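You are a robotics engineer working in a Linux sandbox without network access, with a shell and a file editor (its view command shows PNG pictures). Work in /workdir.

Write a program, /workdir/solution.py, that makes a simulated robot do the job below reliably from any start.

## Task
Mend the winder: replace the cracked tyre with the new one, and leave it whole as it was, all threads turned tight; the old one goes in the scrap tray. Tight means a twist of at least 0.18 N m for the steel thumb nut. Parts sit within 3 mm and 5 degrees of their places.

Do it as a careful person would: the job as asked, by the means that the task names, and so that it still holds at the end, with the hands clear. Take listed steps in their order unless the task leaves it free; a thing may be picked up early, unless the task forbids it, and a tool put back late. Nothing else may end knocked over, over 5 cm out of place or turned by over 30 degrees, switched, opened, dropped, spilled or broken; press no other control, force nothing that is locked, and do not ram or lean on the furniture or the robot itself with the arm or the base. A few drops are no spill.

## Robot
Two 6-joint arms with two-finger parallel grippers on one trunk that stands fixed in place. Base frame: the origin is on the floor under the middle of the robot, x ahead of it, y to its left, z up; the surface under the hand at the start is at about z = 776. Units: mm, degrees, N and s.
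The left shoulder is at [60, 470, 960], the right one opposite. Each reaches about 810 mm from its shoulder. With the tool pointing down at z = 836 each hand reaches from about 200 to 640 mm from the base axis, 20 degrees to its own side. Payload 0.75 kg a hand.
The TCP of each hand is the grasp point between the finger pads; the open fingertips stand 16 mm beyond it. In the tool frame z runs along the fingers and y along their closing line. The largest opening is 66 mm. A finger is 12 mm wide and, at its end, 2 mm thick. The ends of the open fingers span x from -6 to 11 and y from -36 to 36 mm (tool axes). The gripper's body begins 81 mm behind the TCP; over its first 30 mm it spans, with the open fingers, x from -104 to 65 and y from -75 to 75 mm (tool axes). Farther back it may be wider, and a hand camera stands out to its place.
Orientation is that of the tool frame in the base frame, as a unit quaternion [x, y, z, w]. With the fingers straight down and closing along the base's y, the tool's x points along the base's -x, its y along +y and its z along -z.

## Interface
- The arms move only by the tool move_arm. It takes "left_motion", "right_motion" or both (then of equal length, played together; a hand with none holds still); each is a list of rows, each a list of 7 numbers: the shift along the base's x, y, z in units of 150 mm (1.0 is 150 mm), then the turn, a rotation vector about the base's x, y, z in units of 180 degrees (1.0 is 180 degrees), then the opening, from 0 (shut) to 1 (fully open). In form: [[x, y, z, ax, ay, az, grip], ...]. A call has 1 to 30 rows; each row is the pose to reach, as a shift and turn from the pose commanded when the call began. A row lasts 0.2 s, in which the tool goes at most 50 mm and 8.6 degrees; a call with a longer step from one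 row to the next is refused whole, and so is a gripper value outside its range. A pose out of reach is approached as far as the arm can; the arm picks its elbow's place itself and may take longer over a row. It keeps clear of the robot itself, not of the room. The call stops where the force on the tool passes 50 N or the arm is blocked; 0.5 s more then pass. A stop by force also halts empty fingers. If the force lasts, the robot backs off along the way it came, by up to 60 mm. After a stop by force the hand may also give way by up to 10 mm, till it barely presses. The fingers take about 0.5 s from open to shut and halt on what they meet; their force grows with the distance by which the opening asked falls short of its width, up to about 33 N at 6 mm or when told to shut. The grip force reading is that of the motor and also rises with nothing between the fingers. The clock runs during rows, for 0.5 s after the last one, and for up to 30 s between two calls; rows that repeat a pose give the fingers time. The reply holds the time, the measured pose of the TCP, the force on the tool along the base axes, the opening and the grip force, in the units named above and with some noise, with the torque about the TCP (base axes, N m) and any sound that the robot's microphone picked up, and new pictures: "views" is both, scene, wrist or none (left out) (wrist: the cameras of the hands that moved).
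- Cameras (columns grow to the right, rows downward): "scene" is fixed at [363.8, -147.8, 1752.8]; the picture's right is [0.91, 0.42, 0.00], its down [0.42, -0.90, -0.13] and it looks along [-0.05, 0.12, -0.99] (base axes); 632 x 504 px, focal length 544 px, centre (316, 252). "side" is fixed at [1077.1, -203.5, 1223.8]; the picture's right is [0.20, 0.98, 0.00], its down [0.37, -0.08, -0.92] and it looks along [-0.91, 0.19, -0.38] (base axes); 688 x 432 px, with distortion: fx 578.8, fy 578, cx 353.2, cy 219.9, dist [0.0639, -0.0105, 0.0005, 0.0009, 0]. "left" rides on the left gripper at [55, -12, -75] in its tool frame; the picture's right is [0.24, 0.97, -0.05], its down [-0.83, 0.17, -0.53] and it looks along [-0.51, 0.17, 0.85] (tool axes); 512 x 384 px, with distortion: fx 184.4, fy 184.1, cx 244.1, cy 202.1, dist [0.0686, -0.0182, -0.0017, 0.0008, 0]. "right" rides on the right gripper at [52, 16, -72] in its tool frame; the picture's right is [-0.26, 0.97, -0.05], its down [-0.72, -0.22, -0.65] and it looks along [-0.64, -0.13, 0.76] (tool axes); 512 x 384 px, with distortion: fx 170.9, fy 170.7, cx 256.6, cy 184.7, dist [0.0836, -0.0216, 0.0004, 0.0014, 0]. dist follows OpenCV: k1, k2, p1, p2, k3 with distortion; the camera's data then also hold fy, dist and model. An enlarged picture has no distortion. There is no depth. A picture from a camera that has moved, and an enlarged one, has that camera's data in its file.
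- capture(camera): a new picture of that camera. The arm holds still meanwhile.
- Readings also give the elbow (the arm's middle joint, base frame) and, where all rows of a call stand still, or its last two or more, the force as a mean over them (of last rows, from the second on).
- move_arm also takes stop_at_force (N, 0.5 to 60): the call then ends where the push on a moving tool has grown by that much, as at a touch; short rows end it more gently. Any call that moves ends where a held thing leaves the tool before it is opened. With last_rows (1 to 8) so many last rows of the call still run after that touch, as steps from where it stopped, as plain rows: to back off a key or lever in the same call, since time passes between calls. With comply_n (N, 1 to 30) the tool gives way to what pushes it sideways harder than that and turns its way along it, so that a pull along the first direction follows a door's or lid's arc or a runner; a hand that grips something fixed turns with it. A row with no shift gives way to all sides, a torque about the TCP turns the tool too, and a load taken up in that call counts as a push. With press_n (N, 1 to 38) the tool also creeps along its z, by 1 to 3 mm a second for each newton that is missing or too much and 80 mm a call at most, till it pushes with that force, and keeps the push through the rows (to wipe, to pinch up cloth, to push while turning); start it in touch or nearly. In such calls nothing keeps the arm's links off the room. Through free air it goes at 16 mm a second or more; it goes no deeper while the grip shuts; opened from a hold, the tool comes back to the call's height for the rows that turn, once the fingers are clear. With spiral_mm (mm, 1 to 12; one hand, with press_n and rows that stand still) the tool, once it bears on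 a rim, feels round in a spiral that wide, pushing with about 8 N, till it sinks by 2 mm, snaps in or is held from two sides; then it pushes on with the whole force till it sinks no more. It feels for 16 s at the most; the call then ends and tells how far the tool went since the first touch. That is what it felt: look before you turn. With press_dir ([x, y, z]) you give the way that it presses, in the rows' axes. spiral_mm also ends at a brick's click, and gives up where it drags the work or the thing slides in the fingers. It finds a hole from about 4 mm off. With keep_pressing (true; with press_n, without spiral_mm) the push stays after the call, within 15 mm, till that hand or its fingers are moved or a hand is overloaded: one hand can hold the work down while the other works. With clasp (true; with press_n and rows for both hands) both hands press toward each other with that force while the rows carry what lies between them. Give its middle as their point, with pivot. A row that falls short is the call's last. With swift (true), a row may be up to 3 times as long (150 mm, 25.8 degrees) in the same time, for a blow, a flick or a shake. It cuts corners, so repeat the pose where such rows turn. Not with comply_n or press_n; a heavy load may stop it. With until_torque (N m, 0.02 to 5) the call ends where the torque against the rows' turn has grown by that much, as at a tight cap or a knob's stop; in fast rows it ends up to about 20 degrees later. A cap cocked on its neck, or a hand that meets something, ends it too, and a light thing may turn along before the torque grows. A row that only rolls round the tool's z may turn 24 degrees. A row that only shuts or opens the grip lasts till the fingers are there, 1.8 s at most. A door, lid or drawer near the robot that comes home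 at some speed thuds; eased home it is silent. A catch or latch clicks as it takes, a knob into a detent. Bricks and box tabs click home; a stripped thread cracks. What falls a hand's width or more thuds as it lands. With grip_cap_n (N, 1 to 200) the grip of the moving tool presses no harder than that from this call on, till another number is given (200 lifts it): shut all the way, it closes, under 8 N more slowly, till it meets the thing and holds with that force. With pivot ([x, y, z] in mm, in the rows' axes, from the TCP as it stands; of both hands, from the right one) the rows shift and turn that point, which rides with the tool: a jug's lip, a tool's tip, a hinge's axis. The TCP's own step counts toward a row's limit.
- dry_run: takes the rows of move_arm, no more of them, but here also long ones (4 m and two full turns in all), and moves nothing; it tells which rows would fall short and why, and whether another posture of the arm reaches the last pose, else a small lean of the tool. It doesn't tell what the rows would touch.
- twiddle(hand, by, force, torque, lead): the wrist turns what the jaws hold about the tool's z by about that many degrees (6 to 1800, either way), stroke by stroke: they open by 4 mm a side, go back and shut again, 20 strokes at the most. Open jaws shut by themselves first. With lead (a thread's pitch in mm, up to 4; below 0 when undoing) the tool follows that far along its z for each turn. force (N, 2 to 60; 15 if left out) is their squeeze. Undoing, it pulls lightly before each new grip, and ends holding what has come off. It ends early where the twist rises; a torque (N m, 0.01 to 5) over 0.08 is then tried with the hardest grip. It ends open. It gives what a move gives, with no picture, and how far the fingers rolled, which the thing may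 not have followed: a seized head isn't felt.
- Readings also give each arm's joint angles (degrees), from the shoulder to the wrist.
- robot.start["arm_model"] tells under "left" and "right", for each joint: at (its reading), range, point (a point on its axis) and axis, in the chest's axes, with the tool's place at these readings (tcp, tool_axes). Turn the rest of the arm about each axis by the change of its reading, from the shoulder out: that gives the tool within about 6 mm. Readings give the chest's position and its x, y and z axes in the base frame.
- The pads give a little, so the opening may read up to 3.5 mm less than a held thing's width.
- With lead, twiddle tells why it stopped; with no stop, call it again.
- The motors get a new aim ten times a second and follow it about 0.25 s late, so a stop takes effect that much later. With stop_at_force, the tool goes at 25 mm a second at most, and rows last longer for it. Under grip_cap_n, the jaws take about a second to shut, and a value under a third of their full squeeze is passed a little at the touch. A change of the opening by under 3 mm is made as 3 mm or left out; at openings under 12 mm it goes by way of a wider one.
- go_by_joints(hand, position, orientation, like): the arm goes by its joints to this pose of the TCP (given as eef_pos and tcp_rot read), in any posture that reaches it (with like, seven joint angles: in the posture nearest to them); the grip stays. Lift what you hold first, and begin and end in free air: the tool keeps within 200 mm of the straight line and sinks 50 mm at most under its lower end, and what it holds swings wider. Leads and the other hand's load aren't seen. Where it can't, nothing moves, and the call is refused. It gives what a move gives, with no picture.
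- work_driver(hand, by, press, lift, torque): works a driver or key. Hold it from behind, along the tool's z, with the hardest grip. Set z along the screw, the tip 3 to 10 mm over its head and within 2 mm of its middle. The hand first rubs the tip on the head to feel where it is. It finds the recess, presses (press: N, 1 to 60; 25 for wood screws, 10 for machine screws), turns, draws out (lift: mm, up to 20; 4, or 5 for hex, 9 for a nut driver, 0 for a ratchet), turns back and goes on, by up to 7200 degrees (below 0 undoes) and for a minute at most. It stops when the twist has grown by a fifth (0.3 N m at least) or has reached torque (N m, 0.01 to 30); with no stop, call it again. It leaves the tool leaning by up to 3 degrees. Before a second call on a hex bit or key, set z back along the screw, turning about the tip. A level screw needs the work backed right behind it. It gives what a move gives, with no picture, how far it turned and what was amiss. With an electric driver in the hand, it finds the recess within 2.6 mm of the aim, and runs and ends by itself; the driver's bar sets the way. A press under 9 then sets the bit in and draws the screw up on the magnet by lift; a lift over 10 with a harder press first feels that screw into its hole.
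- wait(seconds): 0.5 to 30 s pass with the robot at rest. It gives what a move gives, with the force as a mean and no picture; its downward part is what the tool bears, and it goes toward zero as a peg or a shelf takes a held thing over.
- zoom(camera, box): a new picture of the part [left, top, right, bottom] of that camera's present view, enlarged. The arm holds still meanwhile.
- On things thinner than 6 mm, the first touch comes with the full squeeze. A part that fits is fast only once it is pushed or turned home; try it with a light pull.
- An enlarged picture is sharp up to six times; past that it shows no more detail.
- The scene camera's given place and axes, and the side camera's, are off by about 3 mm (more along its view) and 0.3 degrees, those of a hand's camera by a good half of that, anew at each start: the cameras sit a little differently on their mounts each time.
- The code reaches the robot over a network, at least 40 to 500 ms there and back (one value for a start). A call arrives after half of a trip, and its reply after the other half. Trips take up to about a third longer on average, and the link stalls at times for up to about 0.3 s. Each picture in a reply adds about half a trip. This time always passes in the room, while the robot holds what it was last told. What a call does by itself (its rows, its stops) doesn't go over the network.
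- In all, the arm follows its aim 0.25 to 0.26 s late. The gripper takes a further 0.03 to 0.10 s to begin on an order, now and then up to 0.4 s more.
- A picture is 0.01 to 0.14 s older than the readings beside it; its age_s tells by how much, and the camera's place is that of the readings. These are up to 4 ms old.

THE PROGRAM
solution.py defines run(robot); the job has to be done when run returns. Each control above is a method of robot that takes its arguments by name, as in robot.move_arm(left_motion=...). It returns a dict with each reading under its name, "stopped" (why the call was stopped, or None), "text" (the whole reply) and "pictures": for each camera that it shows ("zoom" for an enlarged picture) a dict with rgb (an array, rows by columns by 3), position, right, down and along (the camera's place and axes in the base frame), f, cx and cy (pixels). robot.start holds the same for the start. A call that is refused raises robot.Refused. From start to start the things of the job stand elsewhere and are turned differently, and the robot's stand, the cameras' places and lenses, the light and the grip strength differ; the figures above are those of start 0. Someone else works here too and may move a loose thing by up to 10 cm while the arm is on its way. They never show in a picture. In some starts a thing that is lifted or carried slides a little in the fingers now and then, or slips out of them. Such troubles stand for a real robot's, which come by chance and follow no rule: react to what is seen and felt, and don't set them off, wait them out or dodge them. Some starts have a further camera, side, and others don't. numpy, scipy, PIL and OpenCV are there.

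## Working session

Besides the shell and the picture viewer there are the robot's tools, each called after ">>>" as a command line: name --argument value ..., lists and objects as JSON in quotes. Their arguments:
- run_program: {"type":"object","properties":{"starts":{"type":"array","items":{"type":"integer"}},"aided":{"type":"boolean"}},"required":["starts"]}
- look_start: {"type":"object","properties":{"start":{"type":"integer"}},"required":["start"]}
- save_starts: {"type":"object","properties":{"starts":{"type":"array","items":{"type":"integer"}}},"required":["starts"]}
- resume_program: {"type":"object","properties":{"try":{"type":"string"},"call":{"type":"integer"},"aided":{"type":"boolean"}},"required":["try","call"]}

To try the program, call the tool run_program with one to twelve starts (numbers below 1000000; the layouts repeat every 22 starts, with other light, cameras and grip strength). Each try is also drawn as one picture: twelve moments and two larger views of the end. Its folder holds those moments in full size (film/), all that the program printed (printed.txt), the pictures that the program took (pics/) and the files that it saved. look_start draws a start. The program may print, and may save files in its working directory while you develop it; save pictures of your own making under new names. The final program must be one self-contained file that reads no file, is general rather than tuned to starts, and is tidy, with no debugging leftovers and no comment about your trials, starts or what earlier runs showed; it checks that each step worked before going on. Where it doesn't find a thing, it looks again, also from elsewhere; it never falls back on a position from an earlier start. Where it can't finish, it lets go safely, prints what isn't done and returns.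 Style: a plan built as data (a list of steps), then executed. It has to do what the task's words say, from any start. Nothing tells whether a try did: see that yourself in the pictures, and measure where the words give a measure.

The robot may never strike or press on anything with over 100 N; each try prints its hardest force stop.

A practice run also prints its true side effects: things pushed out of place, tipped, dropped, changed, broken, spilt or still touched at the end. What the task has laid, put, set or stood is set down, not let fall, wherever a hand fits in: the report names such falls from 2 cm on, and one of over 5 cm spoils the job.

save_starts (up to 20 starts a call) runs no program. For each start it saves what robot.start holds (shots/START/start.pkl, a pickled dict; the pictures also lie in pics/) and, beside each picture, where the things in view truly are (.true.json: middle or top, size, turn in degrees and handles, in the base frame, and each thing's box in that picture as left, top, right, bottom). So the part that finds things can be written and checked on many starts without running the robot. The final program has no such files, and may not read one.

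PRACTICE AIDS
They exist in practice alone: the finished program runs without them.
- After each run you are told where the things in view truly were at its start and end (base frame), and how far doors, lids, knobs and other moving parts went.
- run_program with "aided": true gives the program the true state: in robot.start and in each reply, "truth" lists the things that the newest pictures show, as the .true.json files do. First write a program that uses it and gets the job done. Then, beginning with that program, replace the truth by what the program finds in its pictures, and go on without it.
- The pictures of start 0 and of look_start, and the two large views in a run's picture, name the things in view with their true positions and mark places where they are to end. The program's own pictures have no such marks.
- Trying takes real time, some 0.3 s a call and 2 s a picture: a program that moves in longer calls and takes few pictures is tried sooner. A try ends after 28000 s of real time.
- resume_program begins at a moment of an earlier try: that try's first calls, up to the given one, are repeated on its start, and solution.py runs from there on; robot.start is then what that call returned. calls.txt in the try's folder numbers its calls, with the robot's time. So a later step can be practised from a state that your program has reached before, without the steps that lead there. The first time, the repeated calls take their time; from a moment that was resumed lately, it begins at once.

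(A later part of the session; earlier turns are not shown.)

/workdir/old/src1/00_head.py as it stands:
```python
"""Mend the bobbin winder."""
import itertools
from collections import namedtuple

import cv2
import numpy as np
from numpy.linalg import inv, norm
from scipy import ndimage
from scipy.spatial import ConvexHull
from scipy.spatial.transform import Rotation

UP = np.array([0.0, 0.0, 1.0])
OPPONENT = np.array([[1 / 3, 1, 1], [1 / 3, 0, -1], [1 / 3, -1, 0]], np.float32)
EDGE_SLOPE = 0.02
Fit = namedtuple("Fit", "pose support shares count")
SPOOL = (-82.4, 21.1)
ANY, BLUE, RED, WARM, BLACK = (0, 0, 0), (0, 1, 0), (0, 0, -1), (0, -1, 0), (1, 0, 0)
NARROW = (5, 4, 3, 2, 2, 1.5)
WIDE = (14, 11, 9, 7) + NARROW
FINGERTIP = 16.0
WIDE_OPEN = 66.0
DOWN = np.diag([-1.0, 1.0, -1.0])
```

```bash
cd /workdir && ls && wc -l src/*.py && cat build.sh && cat src/00_head.py src/10_geom.py src/20_fit.py
```

```text
build.sh
dev
m.png
mont.py
old
pics
runs
shots
show.py
solution.py
src
start0
   49 src/00_head.py
   62 src/10_geom.py
  276 src/20_fit.py
   82 src/25_shapes.py
   89 src/28_chart.py
   64 src/30_chain.py
  268 src/35_arm.py
  222 src/40_bench.py
  374 src/50_job.py
 1486 total
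#!/bin/bash
# build.sh [final] | [STOP_AT] [resume-run step]
cd /workdir
if [ "$1" = final ]; then cat src/*.py > solution.py; else
{ cat src/*.py; echo "STOP_AT=${1:-99}"; if [ -n "$2" ]; then echo "RESUME=('$2',$3)"; grep "^== $3 " runs/$2/trace.txt >&2; else echo "RESUME=None"; fi; cat dev/rec.py $EXTRA; } > solution.py; fi
python3 -c "exec(open('solution.py').read())"
"""Mend the bobbin winder: swap its cracked tyre for the new one and tighten the thumb nut again.

Things are found by fitting their outlines to pictures. The winder doubles as the hands' spirit
level: each sight of it corrects the tilt and height that an arm's motors report.
Units are mm, degrees, N and N m; poses are 4 x 4 matrices in the base frame.
"""
import itertools
from collections import namedtuple

import cv2
import numpy as np
from numpy.linalg import inv, norm
from scipy import ndimage
from scipy.spatial import ConvexHull
from scipy.spatial.transform import Rotation

UP = np.array([0.0, 0.0, 1.0])
DOWN = np.diag([-1.0, 1.0, -1.0])

# Pictures
OPPONENT = np.array([[1 / 3, 1, 1], [1 / 3, 0, -1], [1 / 3, -1, 0]], np.float32)
ANY, BLUE, RED, BLACK = (0, 0, 0), (0, 1, 0), (0, 0, -1), (1, 0, 0)
EDGE_SLOPE = 0.02
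NARROW = (5, 4, 3, 2, 2, 1.5)
WIDE = (14, 11, 9, 7) + NARROW
SURE = 0.6                  # share of an outline that must lie on edges

# Hand
FINGERTIP = 16.0
PAD_MIDDLE = 3.5            # the pads' middle lies this far off the wrist's axis
WIDE_OPEN = 66.0
FRICTION_DOWN = 6.0         # what the joints' friction adds to the force reading
FRICTION_UP = 9.0

# Work
TABLE_GUESS = 776.0
ALOFT = 104.0               # height of the TCP over the table at which a load clears the winder
SPOOL = (-82.4, 21.1)
HUB_TOP = 46.0
STUD_TOP = 64.8
PITCH = 0.8
TIGHT = 0.18
TIGHT_AIM = 0.28

Fit = namedtuple("Fit", "pose support shares count")


class Setback(Exception):
    """A step went wrong in a way that another attempt may put right."""


# ---------------------------------------------------------------- poses

def turn(axis, degrees):
    return cv2.Rodrigues(np.asarray(axis, float) * np.radians(degrees))[0]


def rotvec(R):
    """The rotation vector of a matrix, in degrees."""
    return Rotation.from_matrix(R).as_rotvec(degrees=True)


def pose(position=(0, 0, 0), R=None):
    T = np.eye(4)
    T[:3, 3] = position
    if R is not None:
        T[:3, :3] = R
    return T


def apply(T, points):
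    return np.asarray(points, float) @ T[:3, :3].T + T[:3, 3]


def unit(v):
    v = np.asarray(v, float)
    return v / np.maximum(norm(v, axis=-1, keepdims=True), 1e-9)


def wrap(degrees):
    return (degrees + 180.0) % 360.0 - 180.0


def heading(v):
    return np.degrees(np.arctan2(v[1], v[0]))


def swing(a, b):
    """The shortest rotation that takes direction a to direction b."""
    return turn(unit(np.cross(a, b)), angle(a, b))


def angle(a, b):
    return np.degrees(np.arctan2(norm(np.cross(a, b)), np.dot(a, b)))


def difference(goal, now):
    """The shift and turn from one pose to another."""
    return np.r_[goal[:3, 3] - now[:3, 3], rotvec(goal[:3, :3] @ now[:3, :3].T)]


def displaced(T, change):
    return pose(T[:3, 3] + change[:3], turn(change[3:], 1) @ T[:3, :3])


def raised(T, height):
    return pose(height * UP) @ T


def sized(T, factor):
    return T @ np.diag([factor, factor, factor, 1.0])


# ---------------------------------------------------------------- pictures and outline fitting

class View:
    """A picture with its camera, and the bodies (solid, pose) that screen part of it."""

    def __init__(self, picture, screens=()):
        self.rgb = np.asarray(picture["rgb"])
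        self.size = np.array(self.rgb.shape[1::-1])
        self.eye = np.array(picture["position"], float)
        axes = np.array([picture["right"], picture["down"], picture["along"]], float).T
        self.R = Rotation.from_matrix(axes).as_matrix()
        self.f = np.array([picture["f"], picture.get("fy", picture["f"])], float)
        self.centre = np.array([picture["cx"], picture["cy"]], float) - 0.5
        self.dist = np.array(picture.get("dist", np.zeros(5)), float)
        self.screens = list(screens)
        self.smooth = cv2.GaussianBlur(self.rgb.astype(np.float32), (0, 0), 0.8)

    def project(self, points):
        c = (np.asarray(points, float) - self.eye) @ self.R
        depth = np.maximum(c[..., 2], 1e-3)
        x, y = c[..., 0] / depth, c[..., 1] / depth
        k1, k2, p1, p2, k3 = self.dist
        r2 = np.minimum(x * x + y * y, 3.0)
        gain = 1 + r2 * (k1 + r2 * (k2 + r2 * k3))
        bend = 2 * np.clip(p1 * y + p2 * x, -0.1, 0.1)
        uv = np.stack([x * (gain + bend) + p2 * r2, y * (gain + bend) + p1 * r2], -1)
        return uv * self.f + self.centre

    def inside(self, uv, margin=3):
        return np.all((uv > margin) & (uv < self.size - 1 - margin), axis=-1)

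    def shows(self, points):
        shown = self.inside(self.project(points))
        for solid, where in self.screens:
            shown[shown] = ~solid.hides(apply(inv(where), points[shown]), apply(inv(where), self.eye))
        return shown

    def pixels_per_mm(self, point):
        return self.f[0] / max((point - self.eye) @ self.R[:, 2], 1.0)

    def sample(self, uv):
        uv = np.clip(uv, -1e4, 1e4).astype(np.float32)
        return cv2.remap(self.smooth, uv[..., 0], uv[..., 1], cv2.INTER_LINEAR,
                         borderMode=cv2.BORDER_REPLICATE)


def log_colour(rgb):
    """Brightness, warmth and redness on a log scale, where light and colour cast only add a constant."""
    return np.log(np.asarray(rgb, np.float32) + 20) @ OPPONENT


class Solid:
    """A convex body, perhaps with a bore.

    Its edges are rows of point, tangent and two face normals. Its contrast, where known, is
    the change of log colour on leaving it across its outline.
    """
    bore = 0.0
    rounding = 0.0
    creases = False
    contrast = ANY

    def flanks(self, eye):
        return np.zeros((0, 3)), np.zeros((0, 3))

    def outline(self, eye):
        """Points and tangents of the edges that show from the eye."""
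        point, tangent, a, b = np.moveaxis(self.edges, 1, 0)
        sight = unit(eye - point)
        facing_a, facing_b = (a * sight).sum(1) > 0, (b * sight).sum(1) > 0
        rim = facing_a != facing_b
        out = unit(np.cross(tangent, sight))
        flip = np.where((out * (a + b)).sum(1) < 0, -1.0, 1.0)[:, None]
        out, tangent = out * flip, tangent * flip
        point = point + self.rounding * (np.where(rim[:, None], out, unit(a + b)) - a - b)
        keep = rim | (facing_a & facing_b & self.creases)
        flank, along = self.flanks(eye)
        return np.vstack([point[keep], flank]), np.vstack([tangent[keep], along])

    def hides(self, points, eye):
        way = eye - points
        room = self.offsets - 0.15 - 0.45 * self.rounding - points @ self.normals.T
        rate = way @ self.normals.T
        at = room / np.where(np.abs(rate) < 1e-9, 1e-9, rate)
        enter = np.where(rate <= -1e-9, at, 0).max(1).clip(0)
        leave = np.where(rate > -1e-9, at, 1).min(1).clip(max=1)
        hit = enter < leave
        if self.bore:
            ends = [norm((points + t[:, None] * way)[:, :2] - self.at, axis=1) for t in (enter, leave)]
            hit &= np.maximum(*ends) > self.bore + 0.15 + 0.45 * self.rounding
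        return hit


class Drum(Solid):
    """An upright cylinder or ring."""

    def __init__(self, radius, foot, top, at=(0, 0), bore=0.0, rounding=0.0, creases=False, contrast=ANY):
        self.radius, self.foot, self.top, self.at = radius, foot, top, np.array(at, float)
        self.bore, self.rounding, self.creases, self.contrast = bore, rounding, creases, contrast
        edges = []
        for r, side in [(radius, 1)] + [(bore, -1)] * (bore > 0):
            out = circle(int(12 + 3 * r))
            for z, face in ((top, UP), (foot, -UP)):
                edges.append(np.stack([out * r + [*at, z], np.cross(UP, out), out * side, out * 0 + face], 1))
        self.edges = np.vstack(edges)
        out = circle(40)
        self.normals = np.vstack([out, UP, -UP])
        self.offsets = np.r_[radius + out[:, :2] @ self.at, top, -foot]

    def flanks(self, eye):
        towards = eye[:2] - self.at
        if norm(towards) < 1.2 * self.radius:
            return super().flanks(eye)
        spread = np.degrees(np.arccos(self.radius / norm(towards)))
        heights = np.arange(self.foot + self.rounding + 1, self.top - self.rounding, 2.5)
        points = [turn(UP, heading(towards) + s * spread)[:, 0] * self.radius + [*self.at, z]
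                  for s in (-1, 1) for z in heights]
        return np.reshape(points, (-1, 3)), np.repeat([-UP, UP], len(heights), axis=0)


class Block(Solid):
    def __init__(self, low, high, rounding=0.0, pitch=3.0, contrast=ANY):
        self.rounding, self.contrast = rounding, contrast
        self.low, self.high = np.array(low, float), np.array(high, float)
        axes, edges = np.eye(3), []
        for i, s, t in itertools.product(range(3), (-1, 1), (-1, 1)):
            j, k = (i + 1) % 3, (i + 2) % 3
            for along in np.arange(low[i] + rounding + 1, high[i] - rounding - 0.5, pitch):
                point = np.where(s * axes[j] + t * axes[k] > 0, self.high, self.low)
                point[i] = along
                edges.append([point, axes[i], s * axes[j], t * axes[k]])
        self.edges = np.array(edges)
        self.normals = np.vstack([axes, -axes])
        self.offsets = np.r_[self.high, -self.low]


class Hull(Solid):
    """A body without an outline: it only hides things or stands in their way."""
    edges = np.zeros((0, 4, 3))

    def __init__(self, corners):
        planes = ConvexHull(corners).equations
        self.normals, self.offsets = planes[:, :3], -planes[:, 3]

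    def distance(self, points):
        return (points @ self.normals.T - self.offsets).max(1).min()


class Taper(Hull):
    """The body between two polygons, of which the first is its free end."""

    def __init__(self, end, root, contrast):
        end, root = np.array(end, float), np.array(root, float)
        super().__init__(np.vstack([end, root]))
        self.contrast = contrast
        sides = unit(np.cross(np.roll(root, -1, 0) - root, root - end))
        sides *= np.sign(((root - root.mean(0)) * sides).sum(1))[:, None]
        cap = unit(end.mean(0) - root.mean(0))
        lines = [(end[i], root[i], sides[i - 1], sides[i]) for i in range(len(end))]
        lines += [(end[i - 1], end[i], sides[i - 1], cap) for i in range(len(end))]
        self.edges = np.array([[p + d * unit(q - p), unit(q - p), a, b]
                               for p, q, a, b in lines for d in np.arange(0.8, norm(q - p) - 0.5, 0.8)])


def circle(count):
    a = np.arange(count) * 2 * np.pi / count
    return np.stack([np.cos(a), np.sin(a), 0 * a], 1)


def visible_outline(view, solids, T):
    """The outline points of a body at pose T that the view shows: points, tangents, solid numbers."""
    eye = apply(inv(T), view.eye)
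    parts = [solid.outline(eye) for solid in solids]
    points, tangents = (np.vstack([part[i] for part in parts]) for i in (0, 1))
    owner = np.concatenate([np.full(len(part[0]), i) for i, part in enumerate(parts)])
    keep = view.shows(apply(T, points))
    for solid in solids:
        keep &= ~solid.hides(points, eye)
    return points[keep], tangents[keep], owner[keep]


def in_picture(view, T, points, tangents):
    """Pixels of outline points, and the outline's outward normals there."""
    uv = view.project(apply(T, points))
    along = unit(view.project(apply(T, points + 0.2 * tangents)) - uv)
    return uv, along[:, ::-1] * [-1, 1]


def edge_offsets(view, uv, normals, contrasts, reach):
    """For each outline pixel the way along its normal to the likeliest edge, and that edge's weight."""
    steps = np.arange(-int(2 * reach) - 3, int(2 * reach) + 4)
    line = uv[:, None] + steps[None, :, None] * normals[:, None]
    beside = (normals[:, ::-1] * [1, -1])[:, None]
    profile = sum(view.sample(line + k * beside) for k in (-1.2, 0, 1.2)) / 3
    level = ndimage.maximum_filter1d(profile, 9, axis=1) + ndimage.minimum_filter1d(profile, 9, axis=1) + 40
    change = (profile[:, 2:] - profile[:, :-2]) / level[:, 1:-1] @ OPPONENT
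    slope = np.where(contrasts.any(1)[:, None], np.einsum("psk,pk->ps", change, contrasts).clip(0),
                     norm(change, axis=2))
    before, here, after = slope[:, :-2], slope[:, 1:-1], slope[:, 2:]
    steps = steps[2:-2]
    weight = here ** 2 / (here ** 2 + EDGE_SLOPE ** 2) * ((here >= before) & (here > after))
    best = np.argmax(weight * here ** 0.3 * np.exp(-0.5 * (steps / reach) ** 2), axis=1)
    pick = np.arange(len(uv)), best
    bulge = np.maximum(2 * here[pick] - before[pick] - after[pick], 1e-6)
    return steps[best] + np.clip((after[pick] - before[pick]) / (2 * bulge), -0.5, 0.5), weight[pick]


def edge_directions(colour, faint):
    """Cosine and sine of twice the slope's direction, fading out where the slope is faint."""
    gx, gy = (cv2.Sobel(colour, cv2.CV_32F, *order, scale=1 / 8) for order in ((1, 0), (0, 1)))
    xx, xy, yy = (gx * gx).sum(2), (gx * gy).sum(2), (gy * gy).sum(2)
    return np.dstack([xx - yy, 2 * xy]) / (xx + yy + faint ** 2)[..., None]


def likely_shifts(view, solids, T, radius, count):
    """Poses, shifted across the view by up to the radius, where the outline lies best on edges."""
    points, tangents, _ = visible_outline(view, solids, T)
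    if len(points) < 12:
        return [T]
    every = max(1, len(points) // 300)
    uv, normals = in_picture(view, T, points[::every], tangents[::every])
    scale = view.pixels_per_mm(apply(T, points.mean(0)))
    step = max(1.0, radius * scale / 22)
    colour = cv2.GaussianBlur(log_colour(view.smooth), (0, 0), 0.4 * step)
    fields = cv2.GaussianBlur(edge_directions(colour, EDGE_SLOPE), (0, 0), 0.7 * step + 0.5)
    span = np.arange(-radius * scale, radius * scale + 0.1, step)
    shifts = np.stack(np.meshgrid(span, span), -1)
    spots = (uv[:, None] + shifts.reshape(1, -1, 2)).astype(np.float32)
    found = cv2.remap(fields, spots[..., 0], spots[..., 1], cv2.INTER_LINEAR)
    wanted = np.stack([normals[:, 0] ** 2 - normals[:, 1] ** 2, 2 * normals[:, 0] * normals[:, 1]], 1)
    score = np.einsum("psk,pk->s", found, wanted).reshape(shifts.shape[:2])
    peaks = score == ndimage.maximum_filter(score, 5)
    best = shifts[peaks][np.argsort(-score[peaks])[:count]]
    return [pose(view.R[:, :2] @ shift / scale) @ T for shift in best]


def refine(view, solids, T, freedom, reaches):
    """Move a body's pose until its outline lies on the picture's edges.

    freedom holds the spreads that the pose is allowed: three shifts in mm along the body's
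    axes, three turns in degrees about them, and its size in percent.
    """
    freedom, moved = np.maximum(freedom, 1e-4), np.zeros(7)
    contrasts = np.array([solid.contrast for solid in solids], float)

    def changed(d):
        return T @ pose(d[:3], turn(d[3:6], 1) * (1 + d[6] / 100))

    for reach in reaches:
        points, tangents, owner = visible_outline(view, solids, T)
        if len(points) < 12:
            return Fit(T, 0.0, np.zeros(len(solids)), 0)
        uv, normals = in_picture(view, T, points, tangents)
        offset, weight = edge_offsets(view, uv, normals, contrasts[owner], reach)
        J = np.stack([((view.project(apply(changed(0.01 * e), points)) - uv) * normals).sum(1) / 0.01
                      for e in np.eye(7)], 1)
        d = np.zeros(7)
        for spread in (1.0, 0.6, 0.4, 0.4):
            w = weight / (1 + ((offset - J @ d) / (spread * reach)) ** 2) ** 2 / reach ** 2
            d = np.linalg.solve((J.T * w) @ J + np.diag(freedom ** -2.0),
                                (J.T * w) @ offset - moved / freedom ** 2)
        T, moved = changed(d), moved + d
    good = weight * np.exp(-0.5 * ((offset - J @ d) / 1.2) ** 2)
    shares = np.bincount(owner, good, len(solids)) / np.maximum(np.bincount(owner, None, len(solids)), 8)
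    return Fit(T, good.mean(), shares, len(points))


def fit(view, solids, T, freedom, search=0.0, tries=3):
    """The best fit of a body to a view, from a guess that may be off by the search radius."""
    fits = [refine(view, solids, T, freedom, NARROW)]
    if search:
        fits += [refine(view, solids, guess, freedom, reaches)
                 for guess in likely_shifts(view, solids, T, search, tries) for reaches in (NARROW, WIDE)]
    return max(fits, key=lambda f: f.support)
```

```bash
cd /workdir && cat src/25_shapes.py src/28_chart.py src/30_chain.py
```

```text
# ---------------------------------------------------------------- shapes
# Nominal sizes in mm; the common size factor is measured. The winder's frame stands on the table
# under the spindle, with x towards the motor. A part's frame is in the middle of its underside.

def winder_body():
    return [Block((-102.4, -47.8, 0), (79.4, 47.8, 16.4), rounding=3.6, contrast=BLUE),
            Block((22.8, -30.8, 5), (74.6, 30.8, 33), rounding=8, pitch=6),
            Block((53.6, -9.45, 33), (64.9, 9.45, 34.7), rounding=0.3, pitch=1.5, contrast=RED),
            Drum(3.85, 33, 45.7, (27.85, 0), creases=True),
            Drum(13.4, 51.1, 54.6, SPOOL),
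            Drum(12.2, 19.9, 51.1, SPOOL, creases=True),
            Drum(13.4, 16.4, 19.9, SPOOL),
            Drum(7.6, 30.7, 31.7, (-78.6, -27))]


def spindle_shape():
    return [Drum(18.1, 33.4, 37.5, rounding=0.3), Drum(13.75, 34, 46, rounding=1.3),
            Drum(2.55, 40, 64.8, rounding=1.8)]


def tyre_shape(contrast):
    return [Drum(23.05, 0.1, 10.5, bore=14.3, rounding=1.9, contrast=contrast)]


def disc_shape():
    return [Drum(18, 0, 8.7, bore=3.5, rounding=0.6, creases=True)]


def nut_shape():
    return [Drum(12.5, 3, 13.2, rounding=1.8), Drum(3.25, 13.1, 13.3)]


def can(radius, foot, top):
    return Hull(np.vstack([circle(20) * radius + z * UP for z in (foot, top)]))


def finger_shape(opening):
    sections = [(18, 6, 4), (-30, 17, 23), (-60, 22, 32), (-85, 22, 32)]
    return [Hull([(x * half, side * (opening / 2 + y), z)
                  for z, half, thickness in sections for x in (-1, 1) for y in (-2, thickness)])
            for side in (-1, 1)]


def fingertip_shape(opening):
    def section(side, back, front, inner, outer, z):
        return [(x, side * (opening / 2 + y), z)
                for x, y in ((back, inner), (front, inner), (front, outer), (back, outer))]
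    return [Taper(section(side, -1.3, 8.55, 0.1, 1.9, FINGERTIP), section(side, -10.2, 14.0, 2.45, 12.7, -10), BLACK)
            for side in (-1, 1)]


def hand_shape(shut, opening):
    """The room that the hand takes up while its fingers go from one width to another."""
    sections = [(FINGERTIP, -1.5, 8.7, 2), (-10, -10.5, 14, 13), (-50, -20, 22, 32), (-81, -22, 22, 32)]
    fingers = [Hull([(x, side * y, z) for z, back, front, thickness in sections
                     for x in (back, front) for y in (shut / 2, opening / 2 + thickness)]) for side in (-1, 1)]
    body = Hull(list(itertools.product((-110, 65), (-75, 75), (-81, -200))))
    camera = Hull(list(itertools.product((35, 75), (-35, 35), (-58, -90))))
    return fingers + [body, camera]


class Part:
    """A loose part, and what is known of where it is."""

    def __init__(self, name, shape, tint, seat, entry, mounted=True):
        self.name, self.shape, self.tint = name, shape, np.array(tint)
        self.radius, self.height = shape[0].radius, shape[0].top
        self.seat, self.entry = seat, entry     # its underside's level when home, and where it meets its guide
        self.level = seat if mounted else None  # its present level on the spindle
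        self.pose = None                        # where it lies when it is off the spindle

    def cover(self, level=0.0):
        return can(self.radius + 1, level, level + self.height + 0.5)


def parts_list():
    return [Part("thumb nut", nut_shape(), (-0.15, -0.05, 0.0), 56.6, STUD_TOP),
            Part("clamp disc", disc_shape(), (-0.45, 0.85, 0.25), 48.1, STUD_TOP),
            Part("cracked tyre", tyre_shape(ANY), (-0.5, 0.5, 0.22), 37.5, HUB_TOP),
            Part("new tyre", tyre_shape(BLACK), (-1.0, 0.0, 0.03), 37.5, HUB_TOP, mounted=False)]


# ---------------------------------------------------------------- the table seen from above

class Chart:
    """A view redrawn from straight above at one height. Its colours are relative to the table's."""
    CELL = 2.0

    def __init__(self, view, height):
        x, y = np.meshgrid(np.arange(180, 760, self.CELL), np.arange(-560, 560, self.CELL), indexing="ij")
        self.points = np.dstack([x, y, np.full(x.shape, height)])
        self.seen = view.shows(self.points.reshape(-1, 3)).reshape(x.shape)
        colour = log_colour(view.sample(view.project(self.points)))
        middle = self.seen & (np.abs(x - 490) < 140) & (np.abs(y) < 330)
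        samples = colour[middle if middle.sum() > 500 else np.ones_like(middle)]
        self.table = np.median(samples[samples[:, 0] > np.median(samples[:, 0]) - 0.15], axis=0)
        self.colour = colour - self.table

    def stencil(self, radius):
        """Cell offsets in mm, as complex numbers, for a kernel of this radius."""
        span = np.arange(-int(radius / self.CELL), int(radius / self.CELL) + 1) * self.CELL
        return span[:, None] + 1j * span

    def peaks(self, score, count):
        top = (score == ndimage.maximum_filter(score, 11)) & (score > 0) & self.seen
        return list(self.points[top][np.argsort(-score[top])[:count]])

    def winder_guesses(self):
        """The two poses of the winder that suit the best blue oblong of its size."""
        plate = winder_body()[0]
        half, middle = (plate.high - plate.low) / 2, (plate.high + plate.low) / 2
        blue = np.clip(-(self.colour[..., 1] + self.colour[..., 2] + 0.1) / 0.25, 0, 1) * self.seen
        best = (-1.0,)
        for yaw in range(0, 180, 4):
            cells = self.stencil(120) * np.exp(-1j * np.radians(yaw))
            beyond = np.maximum(np.abs(cells.real) - half[0], np.abs(cells.imag) - half[1])
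            inner, border = beyond < 0, (beyond > 0) & (beyond < 14)
            score = cv2.filter2D(blue, -1, inner / inner.sum() - border / border.sum())
            best = max(best, (score.max(), yaw, score.argmax()))
        place = self.points.reshape(-1, 3)[best[2]]
        return [pose(place, turn(UP, best[1] + more)) @ pose(-middle) for more in (0, 180)]

    def tray(self):
        """The pose and the two sizes of the red tray, or None."""
        red = ((self.colour[..., 2] > 0.36) & self.seen).astype(np.uint8)
        outlines = cv2.findContours(cv2.morphologyEx(red, cv2.MORPH_CLOSE, np.ones((5, 5))),
                                    cv2.RETR_EXTERNAL, cv2.CHAIN_APPROX_SIMPLE)[0]
        for outline in sorted(outlines, key=cv2.contourArea, reverse=True)[:3]:
            corners = self.points[outline[:, 0, 1], outline[:, 0, 0]]
            middle, size, yaw = cv2.minAreaRect(corners[:, :2].astype(np.float32))
            if 85 < min(size) and max(size) < 175:
                return pose((*middle, corners[0, 2]), turn(UP, yaw)), np.array(size)
        return None

    def rounds(self, radius, tint, count):
        """The likeliest places of a round thing of this radius and colour."""
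        cells = self.stencil(radius + 5)
        rim = np.exp(-0.5 * ((np.abs(cells) - radius) / 1.8) ** 2)
        wanted = rim / rim.sum() * np.exp(2j * np.angle(cells))
        across, slant = cv2.split(edge_directions(self.colour, 0.04) * self.seen[..., None])
        roundness = cv2.filter2D(slant, -1, wanted.imag) - cv2.filter2D(across, -1, wanted.real)
        face = (np.abs(cells) > 0.6 * radius) & (np.abs(cells) < 0.92 * radius)
        return self.peaks(roundness * likeness(cv2.filter2D(self.colour, -1, face / face.sum()), tint), count)

    def clutter(self):
        """The cells whose colour isn't the table's."""
        return self.seen & np.any(np.abs(cv2.blur(self.colour, (3, 3))) > (0.6, 0.13, 0.09), axis=2)

    def room(self, near):
        """Each cell's distance from clutter and from the edges of the table that bears the given point."""
        def distances(free):
            return ndimage.distance_transform_edt(np.pad(free, 1))[1:-1, 1:-1] * self.CELL

        edges = norm(edge_directions(cv2.GaussianBlur(self.colour, (0, 0), 1.2), 0.035), axis=2)
        bare = self.seen & ~self.clutter()
        patches = ndimage.label(distances(bare & (edges < 0.5)) > 10)[0]
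        offset = self.points - near
        behind = (norm(offset, axis=2) < 180) & (offset[..., 0] > 0.3 * np.abs(offset[..., 1]))
        cells = np.argwhere(np.isin(patches, patches[behind & (patches > 0)]) | behind)
        top = cv2.fillConvexPoly(np.zeros(bare.shape, np.uint8), cv2.convexHull(cells[:, ::-1]), 1)
        return distances(bare & (edges < 0.8) & (top > 0))

    def wood(self):
        """The places that have the colour of the spare tyre's board."""
        return self.points[self.seen & (self.colour[..., 1] > 0.16) & (self.colour[..., 0] > -0.55)]


def likeness(colour, tint):
    return np.exp(-0.5 * (((colour - tint) / (0.5, 0.3, 0.2)) ** 2).sum(-1))


# ---------------------------------------------------------------- arms

class Chain:
    """An arm's kinematics, in the frame of its readings. Angles are in degrees."""
    JOINTS = [0, 1, 3, 4, 5, 6]
    WEIGHTS = np.array([1, 1, 1, 5, 5, 5.0])

    def __init__(self, start, side):
        model = start["arm_model"][side]
        chest = pose(start["chest position"], np.array(start["chest axes"], float).T)
        self.at = np.array(model["at"], float)[self.JOINTS]
        self.range = np.array(model["range"], float)[self.JOINTS]
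        self.points = apply(chest, np.array(model["point"])[self.JOINTS])
        self.axes = unit(np.array(model["axis"], float)[self.JOINTS] @ chest[:3, :3].T)
        tool_axes = Rotation.from_matrix(np.array(model["tool_axes"], float).T).as_matrix()
        self.tool = chest @ pose(model["tcp"], tool_axes)
        self.shoulder = self.points[1]
        self.stretch = norm(self.points[2] - self.shoulder) + norm(self.points[4] - self.points[2])
        self.roll_sense = np.sign(self.axes[5] @ self.tool[:3, 2])
        self.hand = norm(self.tool[:3, 3] - self.points[4])

    def forward(self, q):
        """The tool's pose and its Jacobian."""
        T, axes, points = np.eye(4), [], []
        for axis, point, degrees in zip(self.axes, self.points, q - self.at):
            axes.append(T[:3, :3] @ axis)
            points.append(apply(T, point))
            R = turn(axis, degrees)
            T = T @ pose(point - R @ point, R)
        T = T @ self.tool
        return T, np.vstack([np.radians(np.cross(axes, T[:3, 3] - points)).T, np.transpose(axes)])

    def inverse(self, T, q):
        q = np.array(q, float)
        for _ in range(40):
            now, J = self.forward(q)
            error = difference(T, now) * self.WEIGHTS
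            if norm(error) < 0.005:
                break
            J = J * self.WEIGHTS[:, None]
            step = np.linalg.solve(J.T @ J + 1e-3 * np.eye(6), J.T @ error)
            q += step * min(1.0, 15 / np.abs(step).max())
        return q

    def small_step(self, q, change, stiffness, damping):
        """The joints' moves for a small change of pose; a low stiffness lets the tool's turn give way."""
        weights = np.repeat([1.0, stiffness], 3)
        J = self.forward(q)[1] * weights[:, None]
        return np.linalg.solve(J.T @ J + np.diag(np.ones(6) * damping) ** 2, J.T @ (change * weights))

    def spare_reach(self, T):
        return self.stretch - norm(apply(T, (0, 0, -self.hand)) - self.shoulder)

    def within_reach(self, T):
        """The pose, leaning outwards about the fingertips as far as the arm's length demands."""
        tips = pose(apply(T, (0, 0, FINGERTIP)))
        lean = tips @ pose(R=turn(unit(np.cross(tips[:3, 3] - self.shoulder, UP)), 0.25)) @ inv(tips)
        for _ in range(200):
            if self.spare_reach(T) > 5:
                break
            T = lean @ T
        return T
```

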